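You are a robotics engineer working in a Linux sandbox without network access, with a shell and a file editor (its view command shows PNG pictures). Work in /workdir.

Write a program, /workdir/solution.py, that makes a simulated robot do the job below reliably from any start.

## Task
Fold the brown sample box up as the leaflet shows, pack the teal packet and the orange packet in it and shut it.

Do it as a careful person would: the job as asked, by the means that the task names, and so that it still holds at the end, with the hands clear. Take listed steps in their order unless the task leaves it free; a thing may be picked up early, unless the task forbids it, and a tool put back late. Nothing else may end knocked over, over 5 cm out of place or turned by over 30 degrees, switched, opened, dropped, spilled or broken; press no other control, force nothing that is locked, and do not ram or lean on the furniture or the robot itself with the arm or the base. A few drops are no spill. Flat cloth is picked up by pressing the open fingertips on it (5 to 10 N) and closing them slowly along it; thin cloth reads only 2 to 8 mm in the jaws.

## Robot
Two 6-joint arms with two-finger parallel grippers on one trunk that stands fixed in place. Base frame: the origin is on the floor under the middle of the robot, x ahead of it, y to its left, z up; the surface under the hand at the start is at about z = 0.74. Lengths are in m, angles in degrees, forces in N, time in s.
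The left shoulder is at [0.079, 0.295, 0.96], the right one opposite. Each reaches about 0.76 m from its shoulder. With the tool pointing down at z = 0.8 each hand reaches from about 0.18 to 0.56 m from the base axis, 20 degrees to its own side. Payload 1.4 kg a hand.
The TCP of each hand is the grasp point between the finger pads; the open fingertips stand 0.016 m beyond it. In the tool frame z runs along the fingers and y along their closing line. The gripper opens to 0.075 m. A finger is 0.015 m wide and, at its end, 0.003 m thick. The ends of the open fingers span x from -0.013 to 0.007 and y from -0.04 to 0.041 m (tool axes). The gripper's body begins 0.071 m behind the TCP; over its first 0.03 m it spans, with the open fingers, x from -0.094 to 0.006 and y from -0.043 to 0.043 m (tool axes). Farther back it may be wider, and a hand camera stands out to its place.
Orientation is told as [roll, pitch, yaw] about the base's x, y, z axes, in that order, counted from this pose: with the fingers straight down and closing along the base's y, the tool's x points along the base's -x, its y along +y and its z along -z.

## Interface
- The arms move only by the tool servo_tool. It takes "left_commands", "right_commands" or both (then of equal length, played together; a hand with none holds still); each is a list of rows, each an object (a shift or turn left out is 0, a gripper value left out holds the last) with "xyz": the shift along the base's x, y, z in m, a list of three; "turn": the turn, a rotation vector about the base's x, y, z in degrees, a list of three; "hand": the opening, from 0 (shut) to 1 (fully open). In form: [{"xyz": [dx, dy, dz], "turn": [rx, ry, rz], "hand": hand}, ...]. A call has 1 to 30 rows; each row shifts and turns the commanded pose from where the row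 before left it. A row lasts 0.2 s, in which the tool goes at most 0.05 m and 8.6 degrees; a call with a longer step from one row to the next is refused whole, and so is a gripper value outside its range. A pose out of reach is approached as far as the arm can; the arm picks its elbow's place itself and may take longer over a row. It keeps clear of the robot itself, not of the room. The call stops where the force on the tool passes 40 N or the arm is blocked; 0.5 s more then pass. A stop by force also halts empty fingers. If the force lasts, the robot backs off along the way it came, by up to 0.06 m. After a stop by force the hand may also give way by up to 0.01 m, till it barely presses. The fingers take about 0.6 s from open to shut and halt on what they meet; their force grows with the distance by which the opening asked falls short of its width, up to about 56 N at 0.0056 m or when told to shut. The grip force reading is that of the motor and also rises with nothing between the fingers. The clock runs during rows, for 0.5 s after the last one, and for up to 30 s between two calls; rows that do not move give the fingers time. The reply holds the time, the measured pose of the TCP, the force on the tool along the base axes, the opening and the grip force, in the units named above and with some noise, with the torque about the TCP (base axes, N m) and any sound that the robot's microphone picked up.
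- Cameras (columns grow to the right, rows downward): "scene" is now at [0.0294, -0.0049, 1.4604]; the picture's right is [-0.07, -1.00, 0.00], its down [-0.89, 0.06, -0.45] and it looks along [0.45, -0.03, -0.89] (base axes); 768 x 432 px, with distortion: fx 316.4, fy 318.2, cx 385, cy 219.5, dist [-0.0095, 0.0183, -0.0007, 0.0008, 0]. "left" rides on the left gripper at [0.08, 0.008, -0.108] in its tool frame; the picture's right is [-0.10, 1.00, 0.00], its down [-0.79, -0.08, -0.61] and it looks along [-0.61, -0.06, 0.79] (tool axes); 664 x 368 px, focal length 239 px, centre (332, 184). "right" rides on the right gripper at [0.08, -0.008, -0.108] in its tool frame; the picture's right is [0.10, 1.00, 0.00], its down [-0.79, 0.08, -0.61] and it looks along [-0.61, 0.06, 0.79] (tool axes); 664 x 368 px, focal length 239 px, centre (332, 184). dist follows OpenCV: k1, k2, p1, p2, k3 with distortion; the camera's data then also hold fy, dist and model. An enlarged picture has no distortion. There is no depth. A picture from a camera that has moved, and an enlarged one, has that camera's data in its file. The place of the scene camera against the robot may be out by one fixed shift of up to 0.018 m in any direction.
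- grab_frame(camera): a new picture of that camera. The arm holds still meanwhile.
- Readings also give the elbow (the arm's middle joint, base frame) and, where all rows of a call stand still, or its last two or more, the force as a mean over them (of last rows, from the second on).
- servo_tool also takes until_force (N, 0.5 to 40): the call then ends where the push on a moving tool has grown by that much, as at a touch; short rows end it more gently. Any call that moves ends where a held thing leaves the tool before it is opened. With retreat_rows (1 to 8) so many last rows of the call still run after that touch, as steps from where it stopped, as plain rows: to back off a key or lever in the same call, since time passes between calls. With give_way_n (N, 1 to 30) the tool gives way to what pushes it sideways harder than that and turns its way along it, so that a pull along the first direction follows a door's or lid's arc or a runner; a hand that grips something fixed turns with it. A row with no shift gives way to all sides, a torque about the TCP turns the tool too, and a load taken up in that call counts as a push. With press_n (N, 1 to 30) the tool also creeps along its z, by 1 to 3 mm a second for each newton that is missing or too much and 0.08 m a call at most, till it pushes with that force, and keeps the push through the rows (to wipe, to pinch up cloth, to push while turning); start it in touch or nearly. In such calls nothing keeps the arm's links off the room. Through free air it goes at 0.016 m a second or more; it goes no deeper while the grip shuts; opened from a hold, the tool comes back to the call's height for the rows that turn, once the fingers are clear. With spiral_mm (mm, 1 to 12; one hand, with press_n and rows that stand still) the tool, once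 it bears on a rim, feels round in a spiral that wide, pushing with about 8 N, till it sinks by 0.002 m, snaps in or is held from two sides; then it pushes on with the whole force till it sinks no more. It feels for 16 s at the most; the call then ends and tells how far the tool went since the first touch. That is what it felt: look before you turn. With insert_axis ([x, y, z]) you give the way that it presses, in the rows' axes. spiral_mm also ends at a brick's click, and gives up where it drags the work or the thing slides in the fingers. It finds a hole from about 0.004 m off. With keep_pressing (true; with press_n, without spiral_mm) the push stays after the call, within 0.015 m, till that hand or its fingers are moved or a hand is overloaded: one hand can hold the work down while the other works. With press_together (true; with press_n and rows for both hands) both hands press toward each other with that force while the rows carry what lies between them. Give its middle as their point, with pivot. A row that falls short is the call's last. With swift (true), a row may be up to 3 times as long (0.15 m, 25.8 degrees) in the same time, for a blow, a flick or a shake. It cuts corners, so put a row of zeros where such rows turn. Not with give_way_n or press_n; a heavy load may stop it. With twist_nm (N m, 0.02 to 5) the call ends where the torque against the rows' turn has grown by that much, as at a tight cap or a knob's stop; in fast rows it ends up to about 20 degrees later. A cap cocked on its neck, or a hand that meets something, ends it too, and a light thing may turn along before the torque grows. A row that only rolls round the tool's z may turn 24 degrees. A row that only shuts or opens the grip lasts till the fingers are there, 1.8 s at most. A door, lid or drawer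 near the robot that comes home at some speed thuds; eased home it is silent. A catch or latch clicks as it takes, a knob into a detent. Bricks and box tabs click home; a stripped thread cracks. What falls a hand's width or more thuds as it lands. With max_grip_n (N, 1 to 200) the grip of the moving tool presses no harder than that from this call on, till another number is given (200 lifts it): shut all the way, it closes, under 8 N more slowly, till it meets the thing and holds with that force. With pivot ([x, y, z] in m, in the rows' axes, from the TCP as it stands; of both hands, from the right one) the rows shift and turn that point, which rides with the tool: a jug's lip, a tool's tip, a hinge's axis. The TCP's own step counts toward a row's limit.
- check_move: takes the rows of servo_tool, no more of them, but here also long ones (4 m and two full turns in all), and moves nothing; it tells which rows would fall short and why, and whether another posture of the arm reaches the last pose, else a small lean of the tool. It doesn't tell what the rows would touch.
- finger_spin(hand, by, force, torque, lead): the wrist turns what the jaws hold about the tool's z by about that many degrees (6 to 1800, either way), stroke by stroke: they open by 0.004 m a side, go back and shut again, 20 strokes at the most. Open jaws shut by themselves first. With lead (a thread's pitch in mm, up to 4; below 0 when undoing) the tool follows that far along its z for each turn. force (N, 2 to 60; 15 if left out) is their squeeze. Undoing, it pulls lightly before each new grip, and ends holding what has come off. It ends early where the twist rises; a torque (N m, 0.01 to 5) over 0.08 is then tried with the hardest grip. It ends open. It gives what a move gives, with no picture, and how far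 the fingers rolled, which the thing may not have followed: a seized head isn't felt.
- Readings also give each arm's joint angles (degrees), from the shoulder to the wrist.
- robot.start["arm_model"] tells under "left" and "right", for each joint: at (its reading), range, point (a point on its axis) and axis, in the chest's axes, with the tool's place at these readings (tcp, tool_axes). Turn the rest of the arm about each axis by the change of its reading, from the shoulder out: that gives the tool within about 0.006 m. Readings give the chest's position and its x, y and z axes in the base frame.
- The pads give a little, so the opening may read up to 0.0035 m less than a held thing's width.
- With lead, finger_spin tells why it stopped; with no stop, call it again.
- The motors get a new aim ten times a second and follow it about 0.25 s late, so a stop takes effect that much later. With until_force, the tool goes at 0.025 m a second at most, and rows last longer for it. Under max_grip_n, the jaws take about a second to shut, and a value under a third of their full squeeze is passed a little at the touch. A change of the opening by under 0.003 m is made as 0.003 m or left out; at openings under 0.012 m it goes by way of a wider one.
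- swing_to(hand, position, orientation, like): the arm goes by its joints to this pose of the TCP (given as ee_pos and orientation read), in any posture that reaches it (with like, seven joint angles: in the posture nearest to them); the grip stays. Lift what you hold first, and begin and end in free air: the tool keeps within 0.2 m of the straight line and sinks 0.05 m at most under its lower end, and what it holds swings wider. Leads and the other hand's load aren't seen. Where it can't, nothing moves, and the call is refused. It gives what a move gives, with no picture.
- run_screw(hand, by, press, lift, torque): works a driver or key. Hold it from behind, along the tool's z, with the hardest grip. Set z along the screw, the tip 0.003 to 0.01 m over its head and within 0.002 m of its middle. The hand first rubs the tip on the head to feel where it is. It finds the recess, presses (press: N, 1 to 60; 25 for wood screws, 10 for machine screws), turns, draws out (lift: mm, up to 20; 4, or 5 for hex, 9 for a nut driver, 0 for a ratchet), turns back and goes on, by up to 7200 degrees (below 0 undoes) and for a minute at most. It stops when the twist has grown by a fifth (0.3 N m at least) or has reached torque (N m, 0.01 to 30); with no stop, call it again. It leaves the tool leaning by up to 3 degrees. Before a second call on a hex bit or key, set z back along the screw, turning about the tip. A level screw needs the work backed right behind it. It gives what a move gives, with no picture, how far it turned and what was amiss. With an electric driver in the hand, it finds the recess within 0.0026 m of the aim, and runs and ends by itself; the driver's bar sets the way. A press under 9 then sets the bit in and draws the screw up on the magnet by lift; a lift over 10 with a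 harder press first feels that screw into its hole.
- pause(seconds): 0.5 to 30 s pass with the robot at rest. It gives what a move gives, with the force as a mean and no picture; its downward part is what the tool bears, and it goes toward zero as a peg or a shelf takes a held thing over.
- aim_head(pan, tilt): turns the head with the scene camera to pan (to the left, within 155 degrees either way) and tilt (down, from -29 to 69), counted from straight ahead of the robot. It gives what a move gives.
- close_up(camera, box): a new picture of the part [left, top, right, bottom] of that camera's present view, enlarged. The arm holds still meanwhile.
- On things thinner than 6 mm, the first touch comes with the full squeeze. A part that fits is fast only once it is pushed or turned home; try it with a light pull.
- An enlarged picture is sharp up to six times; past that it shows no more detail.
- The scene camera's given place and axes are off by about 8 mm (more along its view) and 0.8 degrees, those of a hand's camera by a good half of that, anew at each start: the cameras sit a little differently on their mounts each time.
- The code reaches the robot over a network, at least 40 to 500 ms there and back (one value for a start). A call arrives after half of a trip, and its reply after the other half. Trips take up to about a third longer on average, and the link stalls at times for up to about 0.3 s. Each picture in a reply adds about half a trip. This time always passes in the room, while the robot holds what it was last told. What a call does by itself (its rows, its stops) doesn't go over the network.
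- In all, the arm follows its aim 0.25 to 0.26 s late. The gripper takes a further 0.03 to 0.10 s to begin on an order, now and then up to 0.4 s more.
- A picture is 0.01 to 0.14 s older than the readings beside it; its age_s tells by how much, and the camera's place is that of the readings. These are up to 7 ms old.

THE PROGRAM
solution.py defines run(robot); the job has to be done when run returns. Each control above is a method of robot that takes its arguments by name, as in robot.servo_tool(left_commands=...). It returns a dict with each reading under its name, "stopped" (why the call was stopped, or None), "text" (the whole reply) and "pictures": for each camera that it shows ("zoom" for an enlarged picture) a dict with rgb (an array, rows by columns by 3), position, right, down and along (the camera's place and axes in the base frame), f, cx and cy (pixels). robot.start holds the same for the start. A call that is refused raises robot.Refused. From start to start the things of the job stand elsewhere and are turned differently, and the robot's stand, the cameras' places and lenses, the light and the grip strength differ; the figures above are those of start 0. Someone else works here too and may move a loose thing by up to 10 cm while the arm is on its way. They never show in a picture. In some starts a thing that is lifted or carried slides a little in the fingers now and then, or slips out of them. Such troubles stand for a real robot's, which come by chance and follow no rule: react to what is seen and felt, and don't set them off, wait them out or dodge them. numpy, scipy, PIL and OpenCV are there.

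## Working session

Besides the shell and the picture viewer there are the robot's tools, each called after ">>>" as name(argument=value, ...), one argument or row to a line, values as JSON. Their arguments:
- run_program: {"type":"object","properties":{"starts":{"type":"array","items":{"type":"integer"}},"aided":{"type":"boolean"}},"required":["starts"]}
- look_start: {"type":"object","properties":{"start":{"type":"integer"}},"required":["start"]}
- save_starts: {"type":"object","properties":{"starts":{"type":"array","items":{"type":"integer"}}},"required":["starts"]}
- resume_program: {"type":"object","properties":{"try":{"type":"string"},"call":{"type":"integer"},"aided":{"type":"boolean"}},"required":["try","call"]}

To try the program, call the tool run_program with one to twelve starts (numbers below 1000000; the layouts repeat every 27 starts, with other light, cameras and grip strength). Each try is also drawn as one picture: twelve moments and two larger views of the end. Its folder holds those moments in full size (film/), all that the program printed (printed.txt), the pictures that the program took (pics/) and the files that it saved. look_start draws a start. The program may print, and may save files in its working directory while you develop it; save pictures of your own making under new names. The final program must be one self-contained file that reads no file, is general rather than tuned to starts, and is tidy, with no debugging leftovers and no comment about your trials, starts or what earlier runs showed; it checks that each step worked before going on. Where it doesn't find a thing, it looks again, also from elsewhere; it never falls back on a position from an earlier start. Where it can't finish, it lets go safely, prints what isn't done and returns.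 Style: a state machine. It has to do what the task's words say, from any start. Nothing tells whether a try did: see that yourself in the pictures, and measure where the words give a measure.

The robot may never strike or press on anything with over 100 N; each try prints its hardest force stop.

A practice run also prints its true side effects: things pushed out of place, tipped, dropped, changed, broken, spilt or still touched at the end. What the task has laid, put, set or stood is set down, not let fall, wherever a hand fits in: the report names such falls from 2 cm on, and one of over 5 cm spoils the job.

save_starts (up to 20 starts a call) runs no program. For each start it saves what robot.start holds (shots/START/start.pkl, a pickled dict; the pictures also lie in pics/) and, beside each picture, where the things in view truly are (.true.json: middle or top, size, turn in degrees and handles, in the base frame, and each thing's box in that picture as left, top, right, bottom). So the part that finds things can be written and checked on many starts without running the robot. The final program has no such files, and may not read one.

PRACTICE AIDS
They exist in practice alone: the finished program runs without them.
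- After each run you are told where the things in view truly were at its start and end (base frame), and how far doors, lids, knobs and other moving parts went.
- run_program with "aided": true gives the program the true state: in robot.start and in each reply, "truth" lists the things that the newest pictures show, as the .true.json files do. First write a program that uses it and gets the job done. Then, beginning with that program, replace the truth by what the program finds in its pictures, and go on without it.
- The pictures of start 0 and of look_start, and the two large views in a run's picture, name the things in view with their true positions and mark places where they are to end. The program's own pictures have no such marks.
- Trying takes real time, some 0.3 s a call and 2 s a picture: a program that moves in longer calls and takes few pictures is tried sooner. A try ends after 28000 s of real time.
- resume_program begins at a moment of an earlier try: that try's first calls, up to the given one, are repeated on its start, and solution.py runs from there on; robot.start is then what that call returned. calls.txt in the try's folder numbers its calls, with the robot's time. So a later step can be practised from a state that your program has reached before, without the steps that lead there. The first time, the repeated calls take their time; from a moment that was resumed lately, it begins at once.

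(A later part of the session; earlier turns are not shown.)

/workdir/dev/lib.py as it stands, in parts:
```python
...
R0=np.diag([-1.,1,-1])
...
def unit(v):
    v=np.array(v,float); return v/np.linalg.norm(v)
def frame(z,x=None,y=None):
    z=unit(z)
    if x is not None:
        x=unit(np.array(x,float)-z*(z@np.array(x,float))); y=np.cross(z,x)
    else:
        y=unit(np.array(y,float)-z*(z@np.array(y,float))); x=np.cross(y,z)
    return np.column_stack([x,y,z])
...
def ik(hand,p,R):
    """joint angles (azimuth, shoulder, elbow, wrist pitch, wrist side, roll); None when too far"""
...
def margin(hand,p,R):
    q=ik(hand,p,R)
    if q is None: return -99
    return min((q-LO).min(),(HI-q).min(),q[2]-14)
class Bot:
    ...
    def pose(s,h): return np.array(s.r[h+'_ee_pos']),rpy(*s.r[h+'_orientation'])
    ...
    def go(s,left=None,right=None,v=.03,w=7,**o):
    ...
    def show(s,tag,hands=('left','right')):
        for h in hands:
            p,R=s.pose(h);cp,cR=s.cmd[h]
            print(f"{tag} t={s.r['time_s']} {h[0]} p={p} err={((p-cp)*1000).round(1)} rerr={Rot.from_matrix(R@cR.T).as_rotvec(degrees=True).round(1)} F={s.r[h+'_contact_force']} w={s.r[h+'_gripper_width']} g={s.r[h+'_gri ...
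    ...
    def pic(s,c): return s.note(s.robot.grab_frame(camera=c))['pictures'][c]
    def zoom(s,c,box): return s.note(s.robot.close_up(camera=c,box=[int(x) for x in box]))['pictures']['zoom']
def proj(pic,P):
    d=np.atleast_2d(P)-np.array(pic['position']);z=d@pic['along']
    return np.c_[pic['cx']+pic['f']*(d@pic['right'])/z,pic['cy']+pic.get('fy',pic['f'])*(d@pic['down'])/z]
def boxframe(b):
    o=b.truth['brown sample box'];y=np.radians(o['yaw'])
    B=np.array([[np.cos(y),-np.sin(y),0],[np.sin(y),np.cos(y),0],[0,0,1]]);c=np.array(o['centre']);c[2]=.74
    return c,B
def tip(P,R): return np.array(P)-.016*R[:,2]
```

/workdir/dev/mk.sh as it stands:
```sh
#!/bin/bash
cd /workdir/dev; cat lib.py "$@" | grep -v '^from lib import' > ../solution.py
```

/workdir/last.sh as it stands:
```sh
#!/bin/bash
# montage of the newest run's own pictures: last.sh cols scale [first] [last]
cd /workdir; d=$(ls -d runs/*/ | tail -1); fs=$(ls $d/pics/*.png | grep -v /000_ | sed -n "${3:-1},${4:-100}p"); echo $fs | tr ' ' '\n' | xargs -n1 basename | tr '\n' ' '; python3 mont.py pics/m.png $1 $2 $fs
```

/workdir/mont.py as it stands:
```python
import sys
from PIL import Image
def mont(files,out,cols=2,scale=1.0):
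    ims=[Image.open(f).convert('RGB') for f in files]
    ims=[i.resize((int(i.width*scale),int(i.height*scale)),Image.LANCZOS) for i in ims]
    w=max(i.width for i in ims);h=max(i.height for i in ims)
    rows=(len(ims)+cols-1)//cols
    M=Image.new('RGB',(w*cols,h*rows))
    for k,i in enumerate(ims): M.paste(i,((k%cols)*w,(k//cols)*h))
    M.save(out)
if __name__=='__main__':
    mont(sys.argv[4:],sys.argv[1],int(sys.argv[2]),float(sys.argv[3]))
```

>>> run_program(
  starts=[0],
  aided=true,
)

```text
start 0: the program ran to its end; ended at 51 s after 35 calls; force stops 0; side effects: sample box is still touched; picture: runs/010_start0/film.png
truly, at the start (base frame, m): brown sample box middle [0.386, -0.034, 0.741], turned -114.0 degrees; teal packet middle [0.317, 0.179, 0.749], turned -1.0 degrees; brown sample box inside top [0.388, -0.035, 0.743], turned -114.0 degrees; orange packet middle [0.532, 0.175, 0.749], turned -48.0 degrees; brown sample box right side middle [0.348, -0.122, 0.741], turned to -0.0 degrees (shut 90.0, open 0.0); brown sample box right front ear middle [0.268, -0.086, 0.741], turned to -0.0 degrees (shut 90.0, open 0.0); spool of white cord middle [0.45, 0.31, 0.763], turned 180.0 degrees; brown sample box front wall middle [0.308, 0.0, 0.741], turned to -0.0 degrees (shut 90.0, open 0.0); brown sample box wall top middle [0.283, 0.011, 0.741], turned to -0.0 degrees (shut 90.0, open 0.0); brown sample box right back ear middle [0.426, -0.156, 0.741], turned to 0.0 degrees (shut 90.0, open 0.0); brown sample box inner wall middle [0.258, 0.022, 0.741], turned to 0.0 degrees (shut 90.0, open 0.0); brown sample box left front ear middle [0.345, 0.088, 0.741], turned to -0.0 degrees (shut 90.0, open 0.0); brown sample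 box back wall middle [0.465, -0.069, 0.741], turned to -0.0 degrees (shut 90.0, open 0.0); brown sample box left side middle [0.425, 0.053, 0.741], turned to -0.0 degrees (shut 90.0, open 0.0); brown sample box left back ear middle [0.503, 0.019, 0.741], turned to 0.0 degrees (shut 90.0, open 0.0); brown sample box right lid wing middle [0.507, -0.18, 0.741], turned to 0.0 degrees (shut 90.0, open 0.0)
truly, at the end (base frame, m): brown sample box middle [0.372, -0.116, 0.741], turned -111.0 degrees; teal packet middle [0.317, 0.179, 0.749], turned -1.0 degrees; brown sample box inside top [0.374, -0.116, 0.743], turned -111.0 degrees; orange packet middle [0.532, 0.175, 0.749], turned -48.0 degrees; brown sample box left side middle [0.407, -0.027, 0.742], turned to 1.3 degrees (shut 90.0, open 0.0); brown sample box right side middle [0.337, -0.205, 0.742], turned to 0.9 degrees (shut 90.0, open 0.0); brown sample box left back ear middle [0.486, -0.058, 0.742], turned to 0.0 degrees (shut 90.0, open 0.0); brown sample box back wall middle [0.452, -0.147, 0.742], turned to 0.0 degrees (shut 90.0, open 0.0); brown sample box right front ear middle [0.256, -0.173, 0.742], turned to -0.1 degrees (shut 90.0, open 0.0); brown sample box right back ear middle [0.417, -0.236, 0.742], turned to -0.0 degrees (shut 90.0, open 0.0); brown sample box front wall middle [0.292, -0.085, 0.742], turned to 0.4 degrees (shut 90.0, open 0.0); brown sample box left front ear middle [0.325, 0.005, 0.742], turned to 0.0 degrees (shut 90.0, open 0.0); brown sample box wall top middle [0.266, -0.075, 0.742], turned to -0.0 degrees (shut 90.0, open 0.0); brown sample box inner wall middle [0.241, -0.065, 0.742], turned to -0.0 degrees (shut 90.0, open 0.0); brown sample box left lid wing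 middle [0.56, -0.098, 0.742], turned to 0.5 degrees (shut 90.0, open 0.0); brown sample box lid middle [0.527, -0.176, 0.742], turned to -0.0 degrees (shut 90.0, open 0.0)
truly, parts that move: brown sample box right side turns from 90 (shut) to 0 (open) degrees: -0 at the start, -0 to 10.9 on the way, 0.9 at the end; brown sample box right front ear turns from 90 (shut) to 0 (open) degrees: -0 at the start, -0.1 to -0 on the way, -0.1 at the end; brown sample box front wall turns from 90 (shut) to 0 (open) degrees: -0 at the start, -0 to 0.7 on the way, 0.4 at the end; brown sample box wall top turns from 90 (shut) to 0 (open) degrees: -0 at the start, -0 to -0 on the way, -0 at the end; brown sample box right back ear turns from 90 (shut) to 0 (open) degrees: 0 at the start, 0 to 0 on the way, -0 at the end; brown sample box inner wall turns from 90 (shut) to 0 (open) degrees: 0 at the start, 0 to 0 on the way, -0 at the end; brown sample box left front ear turns from 90 (shut) to 0 (open) degrees: -0 at the start, -0 to -0 on the way, 0 at the end; brown sample box back wall turns from 90 (shut) to 0 (open) degrees: -0 at the start, -0 to 1.7 on the way, 0 at the end
[-48.6   7.5   3.9] [3. 6. 1.] -114.0 [ -0.7544 -10.8444   6.    ]
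[-34.9  13.2   4.4] [13. 10.  1.] -114.0 [-2.3107 -6.6114  6.5   ]
[-14.   17.4   5.1] [30. 13.  2.] -113.0 [-2.24   -6.0326  5.3   ]
[ 5.3 19.7  5.4] [46. 15.  1.] -113.0 [-1.9759 -6.134   3.8   ]
[26.4 19.9  5.8] [62. 16.  1.] -112.0 [-3.0547 -2.2358  3.7   ]
[47.2 22.2  6.5] [77. 18.  1.] -111.0 [-3.4021  1.003   4.9   ]
hold t=14.8 l p=[ 0.3919 -0.0792  0.7585] err=[ 1.4 -1.7 24. ] rerr=[-1.4  0.5  0.4] F=[-12.3, 9.3, 9.0] w=0.0 g=42.7
(105, -10) [105.6   0.3 -13.8] [1.8, -1.4, -5.9] [0.372, -0.115, 0.742] 6.4 0.0
(105, 0) [106.6   0.3  -5. ] [2.6, -0.6, -7.1] [0.372, -0.115, 0.744] 7.8 0.0
(105, 10) [106.8   0.2   2.1] [3.0, -2.0, -9.3] [0.372, -0.115, 0.746] 8.9 0.0
(100, 20) [106.1   0.5   9.8] [1.4, -2.8, -7.4] [0.372, -0.115, 0.748] 10.9 0.0
(135, 10) [136.   -0.2   7.8] [-1.9, 3.6, 2.6] [0.372, -0.115, 0.741] 0.9 -0.1
(100, 20) [101.5  -1.1  16.1] [2.4, -2.3, -2.6] [0.372, -0.115, 0.741] 0.9 -0.1
(85, 30) [86.7 -2.7 28.8] [2.9, -4.3, -2.8] [0.372, -0.115, 0.741] 0.9 -0.1
(130, 30) [131.5  -2.4  26.5] [-0.9, 4.0, 0.2] [0.372, -0.115, 0.741] 0.9 -0.1
(85, 30) [85.2 -1.8 29. ] [2.1, -2.6, -3.5] [0.372, -0.115, 0.741] 0.9 -0.1
(68, 35) [69.2 -1.  32.6] [1.8, 0.1, -4.7] [0.372, -0.116, 0.741] 0.9 -0.1
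(120, 40) [120.4  -5.3  35.2] [-1.2, 2.9, -2.0] [0.372, -0.116, 0.741] 0.9 -0.1
(68, 35) [67.6  1.7 39.6] [1.0, -2.6, 0.9] [0.372, -0.116, 0.741] 0.9 -0.1
(50, 30) [50.5  1.1 35.8] [-0.6, -1.7, 2.9] [0.372, -0.116, 0.741] 0.9 -0.1
(110, 50) [110.1  -3.7  45.7] [-1.8, 3.9, -2.3] [0.372, -0.116, 0.741] 0.9 -0.1
(50, 30) [49.6  1.6 35.6] [-0.6, -2.7, 2.6] [0.372, -0.116, 0.741] 0.9 -0.1
(35, 25) [34.9 -3.1 30. ] [-2.8, -1.5, 3.6] [0.372, -0.116, 0.741] 0.9 -0.1
(110, 50) [109.4  -5.5  44.1] [0.4, 0.5, -4.3] [0.372, -0.116, 0.741] 0.9 -0.1
```

```bash
cd /workdir; head -9 runs/010*/printed.txt; ./last.sh 2 .8 2
```

```text
[-48.6   7.5   3.9] [3. 6. 1.] -114.0 [ -0.7544 -10.8444   6.    ]
[-34.9  13.2   4.4] [13. 10.  1.] -114.0 [-2.3107 -6.6114  6.5   ]
[-14.   17.4   5.1] [30. 13.  2.] -113.0 [-2.24   -6.0326  5.3   ]
[ 5.3 19.7  5.4] [46. 15.  1.] -113.0 [-1.9759 -6.134   3.8   ]
[26.4 19.9  5.8] [62. 16.  1.] -112.0 [-3.0547 -2.2358  3.7   ]
[47.2 22.2  6.5] [77. 18.  1.] -111.0 [-3.4021  1.003   4.9   ]
hold t=14.8 l p=[ 0.3919 -0.0792  0.7585] err=[ 1.4 -1.7 24. ] rerr=[-1.4  0.5  0.4] F=[-12.3, 9.3, 9.0] w=0.0 g=42.7
(105, -10) [105.6   0.3 -13.8] [1.8, -1.4, -5.9] [0.372, -0.115, 0.742] 6.4 0.0
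(105, 0) [106.6   0.3  -5. ] [2.6, -0.6, -7.1] [0.372, -0.115, 0.744] 7.8 0.0
013_scene.png 018_right.png 039_right.png 042_scene.png 
```

View /workdir/pics/m.png

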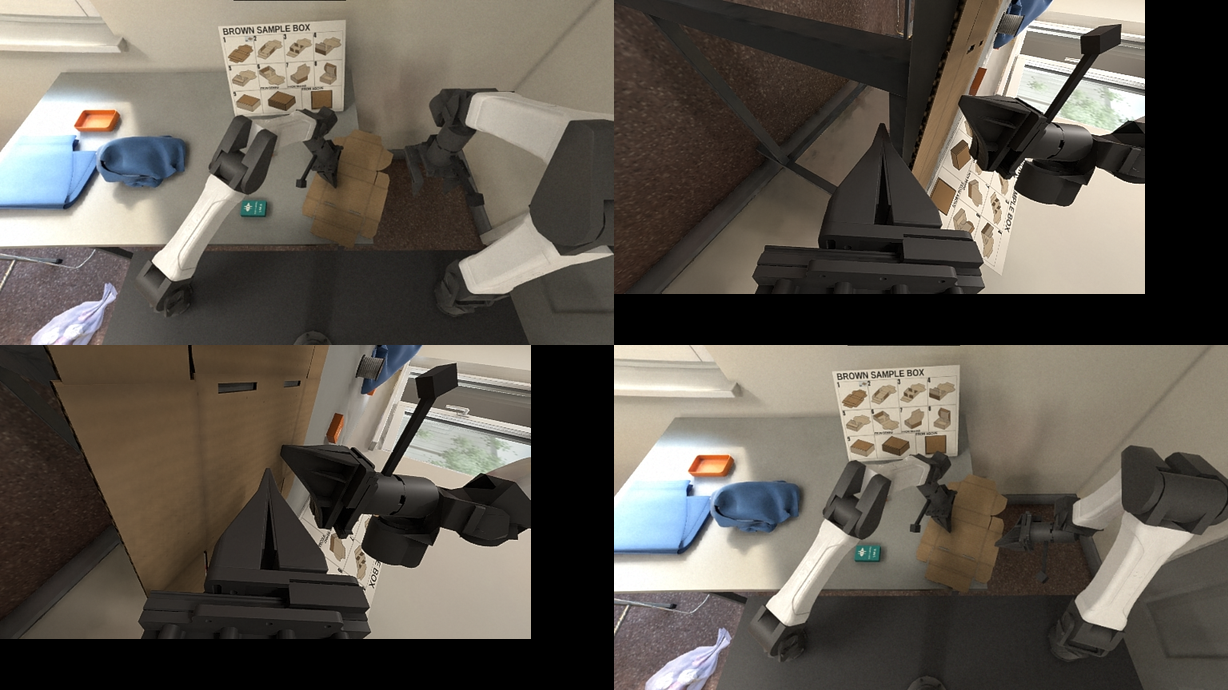

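```bash
cd /workdir/dev; cat ../runs/010_start0/calls.txt | head -16; cat > e3.py <<'E'
from lib import *
def run(robot):
    b=Bot(robot)
    b.pic('scene')
    c,B=boxframe(b)
    W=lambda x,y,z:c+B@np.array([x,y,z])/1000
    Rl=B@frame([np.sin(.75),0,-np.cos(.75)],x=[0,-1,0])
    L=lambda x,y,z:(tip(W(x,y,z),Rl),Rl,0.)
    print(ik('left',*L(25,0,0)[:2]))
    p=b.pose('left')[0]
    b.go(left=[(p+[0,0,.04],None)]);b.go(left=[L(25,0,30)]);b.go(left=[L(25,0,-5)]);b.go(left=[L(25,0,-45)]);b.show('hold',['left'])
    c,B=boxframe(b)
    a=np.radians(60);g=0.
    Rr=B@frame([-np.sin(a),0,-np.cos(a)],x=[0,-1,0]);off=np.array([0,0,.016])
    Rt=lambda x,y,z:(W(x,y,z)-Rr@off,Rr,g)
    def s(tag):
        p,R=b.pose('right'); print(tag,(B.T@(p+R@off-c)*1000).round(1),(B.T@b.r['right_contact_force']).round(1),(B.T@(b.truth['brown sample box']['centre']-c)*1000).round(),b.truth['right side']['now'],b.truth['right front ear']['now'])
    b.go(right=[Rt(170,0,60)]);b.go(right=[Rt(160,0,-30)]);b.go(right=[Rt(105,0,-30)],v=.01)
    for x,z in [(105,-10),(105,0),(105,10),(100,20),(95,30),(140,-10),(105,-10),(95,25),(85,35),(140,0),(105,0),(85,35),(68,38),(130,20),(100,20),(68,38),(50,36),(120,35),(50,36),(35,30),(110,40)]:
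        b.go(right=[Rt(x,0,z)],v=.01); s((x,z))
        if (x,z) in[(35,30)]: b.pic('right')
    b.pic('scene')
E
./mk.sh e3.py
```

```text
1 1.2 s aim_head
2 3.6 s servo_tool
3 4.0 s grab_frame
4 6.1 s servo_tool
5 7.4 s servo_tool
6 8.7 s servo_tool
7 9.9 s servo_tool
8 11.1 s servo_tool
9 12.3 s servo_tool
10 13.8 s servo_tool
11 14.8 s servo_tool
12 15.1 s grab_frame
13 18.1 s servo_tool
14 19.7 s servo_tool
15 21.7 s servo_tool
16 22.1 s grab_frame
```

>>> resume_program(
  try="runs/010_start0",
  call=10,
  aided=true,
)

```text
start 0: the program ran to its end; ended at 62 s after 31 calls; force stops 0; side effects: sample box is still touched; picture: runs/011_start0/film.png
truly, at the start (base frame, m): brown sample box middle [0.386, -0.034, 0.741], turned -114.0 degrees; teal packet middle [0.317, 0.179, 0.749], turned -1.0 degrees; brown sample box inside top [0.388, -0.035, 0.743], turned -114.0 degrees; orange packet middle [0.532, 0.175, 0.749], turned -48.0 degrees; brown sample box right side middle [0.348, -0.122, 0.741], turned to -0.0 degrees (shut 90.0, open 0.0); brown sample box right front ear middle [0.268, -0.086, 0.741], turned to -0.0 degrees (shut 90.0, open 0.0); spool of white cord middle [0.45, 0.31, 0.763], turned 180.0 degrees; brown sample box front wall middle [0.308, 0.0, 0.741], turned to -0.0 degrees (shut 90.0, open 0.0); brown sample box wall top middle [0.283, 0.011, 0.741], turned to -0.0 degrees (shut 90.0, open 0.0); brown sample box right back ear middle [0.426, -0.156, 0.741], turned to 0.0 degrees (shut 90.0, open 0.0); brown sample box inner wall middle [0.258, 0.022, 0.741], turned to 0.0 degrees (shut 90.0, open 0.0); brown sample box left front ear middle [0.345, 0.088, 0.741], turned to -0.0 degrees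 (shut 90.0, open 0.0); brown sample box back wall middle [0.465, -0.069, 0.741], turned to -0.0 degrees (shut 90.0, open 0.0); brown sample box left side middle [0.425, 0.053, 0.741], turned to -0.0 degrees (shut 90.0, open 0.0); brown sample box left back ear middle [0.503, 0.019, 0.741], turned to 0.0 degrees (shut 90.0, open 0.0); brown sample box right lid wing middle [0.507, -0.18, 0.741], turned to 0.0 degrees (shut 90.0, open 0.0)
truly, at the end (base frame, m): brown sample box middle [0.378, -0.111, 0.741], turned -113.0 degrees; teal packet middle [0.317, 0.179, 0.749], turned -1.0 degrees; brown sample box inside top [0.379, -0.112, 0.743], turned -113.0 degrees; orange packet middle [0.532, 0.175, 0.749], turned -48.0 degrees; brown sample box right side middle [0.341, -0.197, 0.752], turned to 25.4 degrees (shut 90.0, open 0.0); brown sample box back wall middle [0.457, -0.145, 0.741], turned to 0.0 degrees (shut 90.0, open 0.0); brown sample box right back ear middle [0.419, -0.23, 0.752], turned to 0.0 degrees (shut 90.0, open 0.0); brown sample box right front ear middle [0.261, -0.162, 0.752], turned to 0.0 degrees (shut 90.0, open 0.0); brown sample box front wall middle [0.299, -0.077, 0.742], turned to 0.0 degrees (shut 90.0, open 0.0); brown sample box left side middle [0.416, -0.023, 0.742], turned to 0.0 degrees (shut 90.0, open 0.0); brown sample box wall top middle [0.274, -0.066, 0.742], turned to 0.0 degrees (shut 90.0, open 0.0); brown sample box left back ear middle [0.494, -0.057, 0.742], turned to 0.0 degrees (shut 90.0, open 0.0); brown sample box inner wall middle [0.249, -0.056, 0.742], turned to 0.0 degrees (shut 90.0, open 0.0); brown sample box left front ear middle [0.335, 0.011, 0.742], turned to -0.0 degrees (shut 90.0, open 0.0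); brown sample box lid middle [0.531, -0.176, 0.741], turned to -0.0 degrees (shut 90.0, open 0.0); brown sample box right lid wing middle [0.5, -0.255, 0.741], turned to -0.0 degrees (shut 90.0, open 0.0)
truly, parts that move: brown sample box right side turns from 90 (shut) to 0 (open) degrees: -0 at the start, -0 to 51.6 on the way, 25.4 at the end; brown sample box right front ear turns from 90 (shut) to 0 (open) degrees: -0 at the start, -0 to -0 on the way, 0 at the end; brown sample box front wall turns from 90 (shut) to 0 (open) degrees: -0 at the start, -0 to -0 on the way, 0 at the end; brown sample box wall top turns from 90 (shut) to 0 (open) degrees: -0 at the start, -0 to -0 on the way, 0 at the end; brown sample box right back ear turns from 90 (shut) to 0 (open) degrees: 0 at the start, 0 to 0 on the way, 0 at the end; brown sample box inner wall turns from 90 (shut) to 0 (open) degrees: 0 at the start, 0 to 0 on the way, 0 at the end; brown sample box left front ear turns from 90 (shut) to 0 (open) degrees: -0 at the start, -0 to -0 on the way, -0 at the end; brown sample box back wall turns from 90 (shut) to 0 (open) degrees: -0 at the start, -0 to -0 on the way, 0 at the end
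[-40.9294  68.3605  62.1286  31.894  -39.8528 -26.3598]
hold t=19.3 l p=[ 0.3694 -0.1459  0.7552] err=[  3.5 -19.7  48.5] rerr=[-7.   1.4 -2. ] F=[-2.3, 5.0, 13.7] w=0.0 g=43.2
(105, -10) [104.1   2.2 -15.7] [ 0.4  0.5 -8.1] [0. 0. 1.] 4.7 0.0
(105, 0) [105.    1.4  -9. ] [ 1.3  1.9 -7.4] [0. 0. 1.] 10.3 0.0
(105, 10) [106.2   1.4  -1.7] [-0.1  2.7 -7. ] [-1. -0.  1.] 16.4 0.0
(100, 20) [103.3   1.7   5.8] [ 1.9  2.1 -7.8] [-1. -0.  1.] 25.9 0.0
(95, 30) [98.1  1.3 15.5] [ 1.6  3.9 -8.2] [0. 0. 1.] 38.3 0.0
(140, -10) [137.9  -0.6 -13.3] [-3.1 -2.   2.6] [0. 0. 1.] 16.3 0.0
(105, -10) [102.5   5.3 -11.3] [2.2 2.3 0.9] [0. 0. 1.] 16.3 0.0
(95, 25) [97.3  1.2 13.6] [ 2.2  3.  -8.3] [0. 0. 1.] 37.1 0.0
(85, 35) [92.9  0.5 18. ] [ 6.7  4.4 -7.2] [0. 0. 1.] 43.3 0.0
(140, 0) [137.8   0.2  -2.5] [-2.3 -2.2  2.7] [0. 0. 1.] 19.4 0.0
(105, 0) [102.8   3.4  -1.5] [2.9 2.1 1.2] [0. 0. 1.] 20.1 0.0
(85, 35) [91.3  1.7 16.8] [ 4.6  4.8 -9.7] [0. 0. 1.] 44.6 0.0
(68, 38) [81.7  1.  14. ] [ 8.3  2.4 -7.5] [-3. -0.  1.] 48.9 0.0
(130, 20) [127.6  -1.   17. ] [-2.7 -1.4  3.3] [-3. -0.  1.] 23.1 0.0
(100, 20) [101.5   4.6  17.6] [4.9 1.2 0.2] [-3. -0.  1.] 36.3 0.0
(68, 38) [81.4  0.3 13.2] [ 8.6  3.5 -6.1] [-3. -0.  1.] 48.4 0.0
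(50, 36) [65.7 -0.2 10.5] [ 7.2  1.1 -2.8] [-14.   2.   1.] 51.6 0.0
(120, 35) [118.9  -2.2  29.3] [-1.7 -1.8 -0.7] [-14.   2.   1.] 25.4 0.0
(50, 36) [47.6  0.1 35.5] [ 0.3  1.6 -1.6] [-14.   2.   1.] 25.4 0.0
(35, 30) [33.3 -0.8 32.3] [ 2.4 -0.2  2.7] [-14.   2.   1.] 25.4 0.0
(110, 40) [108.5  -5.4  34. ] [-1.7 -1.5 -3.7] [-14.   2.   1.] 25.4 0.0
```

>>> save_starts(
  starts=[14,15,16,17,18,19,20,21,22,23,24,25,26],
)

```text
shots/14: start.pkl, pics/000_scene.true.json, pics/000_right.true.json, pics/000_left.true.json
shots/15: start.pkl, pics/000_scene.true.json, pics/000_right.true.json, pics/000_left.true.json
shots/16: start.pkl, pics/000_scene.true.json, pics/000_right.true.json, pics/000_left.true.json
shots/17: start.pkl, pics/000_scene.true.json, pics/000_right.true.json, pics/000_left.true.json
shots/18: start.pkl, pics/000_scene.true.json, pics/000_right.true.json, pics/000_left.true.json
shots/19: start.pkl, pics/000_scene.true.json, pics/000_right.true.json, pics/000_left.true.json
shots/20: start.pkl, pics/000_scene.true.json, pics/000_right.true.json, pics/000_left.true.json
shots/21: start.pkl, pics/000_scene.true.json, pics/000_right.true.json, pics/000_left.true.json
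shots/22: start.pkl, pics/000_scene.true.json, pics/000_right.true.json, pics/000_left.true.json
shots/23: start.pkl, pics/000_scene.true.json, pics/000_right.true.json, pics/000_left.true.json
shots/24: start.pkl, pics/000_scene.true.json, pics/000_right.true.json, pics/000_left.true.json
shots/25: start.pkl, pics/000_scene.true.json, pics/000_right.true.json, pics/000_left.true.json
shots/26: start.pkl, pics/000_scene.true.json, pics/000_right.true.json, pics/000_left.true.json
```

```bash
cd /workdir; python3 - <<'E'
import json,pickle,glob,numpy as np
for i in range(27):
    s=pickle.load(open(f'shots/{i}/start.pkl','rb'))
    seen={}
    for c in ('scene','left','right'):
        t=json.load(open(f'shots/{i}/pics/000_{c}.true.json'))
        for o in t: seen[o['name']]=o
    f=lambda n:(seen[n]['centre'][:2],seen[n]['yaw']) if n in seen else None
    sp=seen.get('spool of white cord',{}).get('centre')
    print(i,f('brown sample box'),f('teal packet'),f('orange packet'),sp and sp[:2],seen['brown sample box']['size'],[n for n in seen if not any(k in n for k in('brown','packet','spool','shorts'))])
E
python3 mont.py pics/m.png 4 0.55 $(for i in 13 14 15 16 17 18 19 20 21 22 23 24 25 26; do echo shots/$i/pics/000_scene.png; done)
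```

```text
Traceback (most recent call last):
  File "<stdin>", line 7, in <module>
TypeError: string indices must be integers, not 'str'
```

View /workdir/pics/m.png

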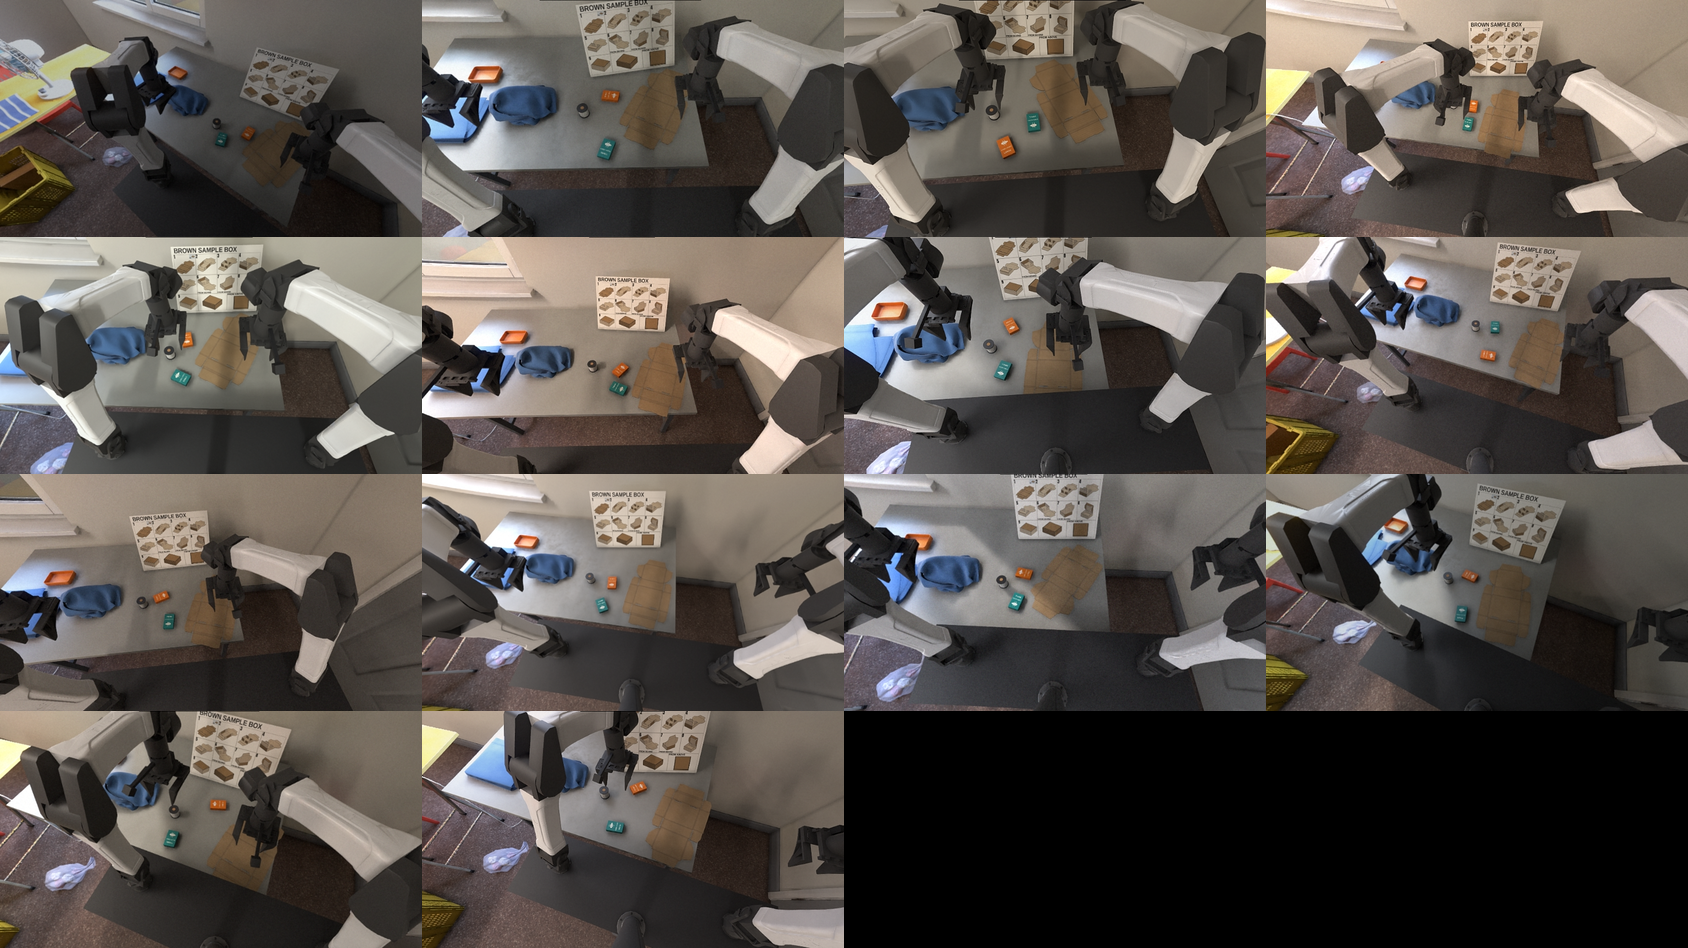

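```bash
cd /workdir; head -c 300 shots/0/pics/000_scene.true.json; echo; cat > dev/tr.py <<'E'
import json
def truth(i):
    seen={}
    for c in ('scene','left','right'):
        t=json.load(open(f'/workdir/shots/{i}/pics/000_{c}.true.json'))
        if isinstance(t,dict): t=t.get('things',t)
        for o in t: seen[o['name']]=o
    return seen
E
cd dev; python3 - <<'E'
from tr import *
for i in range(27):
    seen=truth(i)
    f=lambda n:(seen[n]['centre'][:2],seen[n]['yaw']) if n in seen else None
    sp=seen.get('spool of white cord',{}).get('centre')
    print(i,f('brown sample box'),f('teal packet'),f('orange packet'),sp and sp[:2],[n for n in seen if not any(k in n for k in('brown','packet','spool','shorts'))])
E
```

```text
{"time_s": 0.0, "things": [{"name": "brown sample box", "centre": [0.386, -0.034, 0.741], "size": [0.143, 0.123, 0.003], "yaw": -114.0, "tilt": 0, "foot_top_z": [0.74, 0.743], "box": [357, 189, 425, 245]}, {"name": "teal packet", "centre": [0.317, 0.179, 0.749], "size": [0.048, 0.075, 0.018], "yaw":
0 ([0.386, -0.034], -114.0) ([0.317, 0.179], -1.0) ([0.532, 0.175], -48.0) [0.45, 0.31] []
1 ([0.345, -0.058], -70.0) ([0.31, 0.196], 116.0) ([0.488, 0.175], -108.0) [0.4, 0.26] []
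2 ([0.452, -0.204], -88.0) ([0.411, 0.045], -56.0) ([0.56, -0.015], 22.0) [0.55, 0.16] []
3 ([0.485, -0.128], -106.0) ([0.51, 0.064], 50.0) ([0.336, 0.138], 67.0) [0.5, 0.21] []
4 ([0.395, -0.08], 65.0) ([0.339, 0.148], -72.0) ([0.447, 0.124], -124.0) None []
5 ([0.483, -0.129], -102.0) ([0.351, 0.112], 103.0) ([0.535, 0.099], 63.0) [0.5, 0.21] []
6 ([0.412, -0.032], -70.0) ([0.331, 0.267], -104.0) ([0.592, 0.178], -112.0) [0.5, 0.31] []
7 ([0.444, -0.117], -79.0) ([0.347, 0.073], -172.0) ([0.627, 0.088], -152.0) [0.5, 0.21] []
8 ([0.347, -0.004], -75.0) ([0.409, 0.184], 95.0) ([0.279, 0.216], -132.0) [0.4, 0.31] []
9 ([0.372, -0.024], -61.0) ([0.271, 0.181], -42.0) ([0.385, 0.163], 124.0) [0.45, 0.26] []
10 ([0.393, -0.089], -123.0) ([0.322, 0.123], 130.0) ([0.487, 0.155], 6.0) None []
11 ([0.458, -0.091], -76.0) ([0.525, 0.123], 29.0) ([0.68, 0.1], -12.0) None []
12 ([0.467, 0.011], -119.0) ([0.465, 0.335], 57.0) ([0.561, 0.182], 117.0) None []
13 ([0.469, -0.024], -106.0) ([0.388, 0.238], 107.0) ([0.502, 0.136], 89.0) [0.45, 0.31] []
14 ([0.502, -0.093], -117.0) ([0.331, 0.104], -108.0) ([0.585, 0.099], 171.0) None []
15 ([0.48, -0.11], -68.0) ([0.402, 0.049], 95.0) ([0.305, 0.154], -67.0) [0.45, 0.21] []
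16 ([0.403, -0.087], -98.0) ([0.388, 0.104], 88.0) ([0.506, 0.095], -90.0) [0.5, 0.21] []
17 ([0.465, -0.056], -117.0) ([0.336, 0.148], -23.0) ([0.534, 0.141], 103.0) [0.45, 0.21] []
18 ([0.468, -0.132], -109.0) ([0.429, 0.073], 155.0) ([0.534, 0.067], -131.0) None []
19 ([0.267, -0.008], -96.0) ([0.292, 0.201], 68.0) ([0.509, 0.177], 118.0) [0.4, 0.26] []
20 ([0.476, -0.149], -100.0) ([0.585, 0.105], 104.0) ([0.398, 0.093], -174.0) None []
21 ([0.409, -0.045], -108.0) ([0.386, 0.17], 86.0) ([0.535, 0.22], -158.0) None []
22 ([0.385, -0.028], -98.0) ([0.303, 0.211], 120.0) ([0.445, 0.185], 98.0) [0.45, 0.31] []
23 ([0.487, -0.067], 58.0) ([0.31, 0.184], 74.0) ([0.458, 0.167], -11.0) [0.4, 0.26] []
24 ([0.365, 0.042], -79.0) ([0.256, 0.217], -74.0) ([0.462, 0.268], 176.0) [0.4, 0.36] []
25 ([0.315, 0.0], -102.0) ([0.275, 0.318], -82.0) ([0.517, 0.184], 17.0) [0.4, 0.36] []
26 ([0.472, -0.08], 84.0) ([0.3, 0.198], 8.0) ([0.539, 0.164], -137.0) [0.45, 0.31] []
```

```bash
cd /workdir/dev; cat > e4.py <<'E'
from lib import *
def run(robot):
    b=Bot(robot)
    robot.aim_head(pan=0,tilt=60)
    sc=b.pic('scene');cam=np.array(sc['position'])
    b.go(left=[([.3,.4,1.0],None)],right=[([.33,-.1,1.0],None)])
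    P=np.array([.42,-.02,1.02]);v=unit(P-cam);z=unit(np.array([.8,.6,0])-v*(v@[.8,.6,0]))
    out=[]
    for nm,R,g in [('y',frame(z,y=-v),0.),('x',frame(z,x=v),0.),('xo',frame(z,x=v),1.),('xh',frame(z,x=v),.3)]:
        print(nm,ik('right',P,R),margin('right',P,R))
        if margin('right',P,R)<3: R=R@np.diag([-1,-1,1]);print(ik('right',P,R))
        b.go(right=[(P,R,g)]);b.go(right=[(P,R,g)]*2)
        u=proj(sc,P-.06*z)[0]
        pic=b.zoom('scene',[u[0]-130,u[1]-73,u[0]+130,u[1]+73]);out.append((nm,pic,b.pose('right')))
    pickle.dump(out,open('geo.pkl','wb'))
    # support function of the hand on the bare table
    b.go(right=[([.3,-.3,1.0],R0)])
    for g in (0.,1.):
      for ax,angs in (('y',(0,30,45,55,65,75)),('x',(-30,-45,-55,-65,-75)),('y',(-30,-45,-55,-65))):
        for a in angs:
            P=np.array([.66,.33,.74]) if abs(a)>40 else np.array([.56,.33,.74])
            P=np.array([.33,.34,.74]) 
            # lean the fingers away from the shoulder by a; roll decides which side of the hand faces the table
            zz=np.array([np.sin(np.radians(abs(a))),0,-np.cos(np.radians(abs(a)))]);dn=np.array([-np.cos(np.radians(abs(a))),0,-np.sin(np.radians(abs(a)))])
            if ax=='x': R=frame(zz,y=dn)
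            elif a>=0: R=frame(zz,x=dn)
            else: continue
            if g==1. and ax=='y': continue
            if ax=='y' and a>55: continue
            P=np.array([.33+.0012*abs(a),.39 if False else .36,.74])
            print(ax,a,g,margin('left',P,R))
E
./mk.sh e4.py; python3 - <<'E'
s=open('/workdir/dev/e4.py').read()
s=s[:s.index('    # support function')]
open('/workdir/dev/e4.py','w').write(s)
E
./mk.sh e4.py
```

```text
(no output)
```

>>> run_program(
  starts=[0],
)

```text
start 0: the program ran to its end; ended at 20 s after 15 calls; force stops 0; side effects: none; picture: runs/013_start0/film.png
truly, at the start (base frame, m): brown sample box middle [0.386, -0.034, 0.741], turned -114.0 degrees; teal packet middle [0.317, 0.179, 0.749], turned -1.0 degrees; brown sample box inside top [0.388, -0.035, 0.743], turned -114.0 degrees; orange packet middle [0.532, 0.175, 0.749], turned -48.0 degrees; brown sample box right side middle [0.348, -0.122, 0.741], turned to -0.0 degrees (shut 90.0, open 0.0); brown sample box right front ear middle [0.268, -0.086, 0.741], turned to -0.0 degrees (shut 90.0, open 0.0); spool of white cord middle [0.45, 0.31, 0.763], turned 180.0 degrees; brown sample box front wall middle [0.308, 0.0, 0.741], turned to -0.0 degrees (shut 90.0, open 0.0); brown sample box wall top middle [0.283, 0.011, 0.741], turned to -0.0 degrees (shut 90.0, open 0.0); brown sample box right back ear middle [0.426, -0.156, 0.741], turned to 0.0 degrees (shut 90.0, open 0.0); brown sample box inner wall middle [0.258, 0.022, 0.741], turned to 0.0 degrees (shut 90.0, open 0.0); brown sample box left front ear middle [0.345, 0.088, 0.741], turned to -0.0 degrees (shut 90.0, open 0.0); brown sample box back wall middle [0.465,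 -0.069, 0.741], turned to -0.0 degrees (shut 90.0, open 0.0); brown sample box left side middle [0.425, 0.053, 0.741], turned to -0.0 degrees (shut 90.0, open 0.0); brown sample box left back ear middle [0.503, 0.019, 0.741], turned to 0.0 degrees (shut 90.0, open 0.0); brown sample box right lid wing middle [0.507, -0.18, 0.741], turned to 0.0 degrees (shut 90.0, open 0.0)
truly, at the end (base frame, m): brown sample box middle [0.386, -0.034, 0.741], turned -114.0 degrees; teal packet middle [0.317, 0.179, 0.749], turned -1.0 degrees; brown sample box inside top [0.388, -0.035, 0.743], turned -114.0 degrees; orange packet middle [0.532, 0.175, 0.749], turned -48.0 degrees; brown sample box back wall middle [0.465, -0.069, 0.741], turned to -0.0 degrees (shut 90.0, open 0.0); brown sample box left side middle [0.425, 0.053, 0.741], turned to -0.0 degrees (shut 90.0, open 0.0); brown sample box right side middle [0.348, -0.122, 0.741], turned to -0.0 degrees (shut 90.0, open 0.0); brown sample box front wall middle [0.308, 0.0, 0.741], turned to -0.0 degrees (shut 90.0, open 0.0); spool of white cord middle [0.45, 0.31, 0.763], turned 180.0 degrees; brown sample box left back ear middle [0.503, 0.019, 0.741], turned to 0.0 degrees (shut 90.0, open 0.0); brown sample box right back ear middle [0.426, -0.156, 0.741], turned to 0.0 degrees (shut 90.0, open 0.0); brown sample box wall top middle [0.283, 0.011, 0.741], turned to -0.0 degrees (shut 90.0, open 0.0); brown sample box left front ear middle [0.345, 0.088, 0.741], turned to -0.0 degrees (shut 90.0, open 0.0); brown sample box lid middle [0.539, -0.101, 0.741], turned to -0.0 degrees (shut 90.0, open 0.0); brown sample box right front ear middle [0.268, -0.086, 0.741], turned to -0.0 degrees (shut 90.0, open 0.0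); brown sample box inner wall middle [0.258, 0.022, 0.741], turned to 0.0 degrees (shut 90.0, open 0.0)
truly, parts that move: brown sample box right side turns from 90 (shut) to 0 (open) degrees: -0 at the start, -0 to -0 on the way, -0 at the end; brown sample box right front ear turns from 90 (shut) to 0 (open) degrees: -0 at the start, -0 to -0 on the way, -0 at the end; brown sample box front wall turns from 90 (shut) to 0 (open) degrees: -0 at the start, -0 to -0 on the way, -0 at the end; brown sample box wall top turns from 90 (shut) to 0 (open) degrees: -0 at the start, -0 to -0 on the way, -0 at the end; brown sample box right back ear turns from 90 (shut) to 0 (open) degrees: 0 at the start, 0 to 0 on the way, 0 at the end; brown sample box inner wall turns from 90 (shut) to 0 (open) degrees: 0 at the start, 0 to 0 on the way, 0 at the end; brown sample box left front ear turns from 90 (shut) to 0 (open) degrees: -0 at the start, -0 to -0 on the way, -0 at the end; brown sample box back wall turns from 90 (shut) to 0 (open) degrees: -0 at the start, -0 to -0 on the way, -0 at the end
y [  24.0472   36.5938  139.0726 -114.827    25.4719   70.7589] -26.826970585670637
[  37.9403   46.4557  139.3206 -122.6366   13.1905 -116.1429]
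x [  34.0759   30.2799  146.966  -114.5749   16.6311  -24.3217] -26.574934136683495
[  28.1849   50.9869  131.7837 -121.0596   21.8429  158.5882]
xo [  34.0759   30.2799  146.966  -114.5749   16.6311  -24.3217] -26.574934136683495
[  28.1849   50.9869  131.7837 -121.0596   21.8429  158.5882]
xh [  34.0759   30.2799  146.966  -114.5749   16.6311  -24.3217] -26.574934136683495
[  28.1849   50.9869  131.7837 -121.0596   21.8429  158.5882]
```

```bash
cd /workdir/dev; cat > v4.py <<'E'
from lib import *
import glob
d=sorted(glob.glob('../runs/*/geo.pkl'))[-1]
ims=[]
for nm,pic,(p,R) in pickle.load(open(d,'rb')):
    im=(np.clip((pic['rgb']/255.)**.55,0,1)*255).astype(np.uint8)
    ax=0 if nm=='y' else 1
    for a in range(-100,101,20):
        P=np.zeros((2,3));P[:,ax]=a;P[:,2]=(-200,20);u=proj(pic,p+P@R.T/1000).astype(int);cv2.line(im,tuple(u[0]),tuple(u[1]),(255,0,0) if a==0 else (0,200,255),1);cv2.putText(im,str(a),tuple(u[1]),0,.35,(255,255,0))
    for a in range(-200,21,20):
        P=np.zeros((2,3));P[:,2]=a;P[:,ax]=(-100,100);u=proj(pic,p+P@R.T/1000).astype(int);cv2.line(im,tuple(u[0]),tuple(u[1]),(255,0,0) if a==0 else (0,200,255),1)
    ims.append(im)
cv2.imwrite('../pics/m.png',np.vstack([np.hstack(ims[:2]),np.hstack(ims[2:])])[...,::-1])
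E
python3 v4.py
```

```text
(no output)
```

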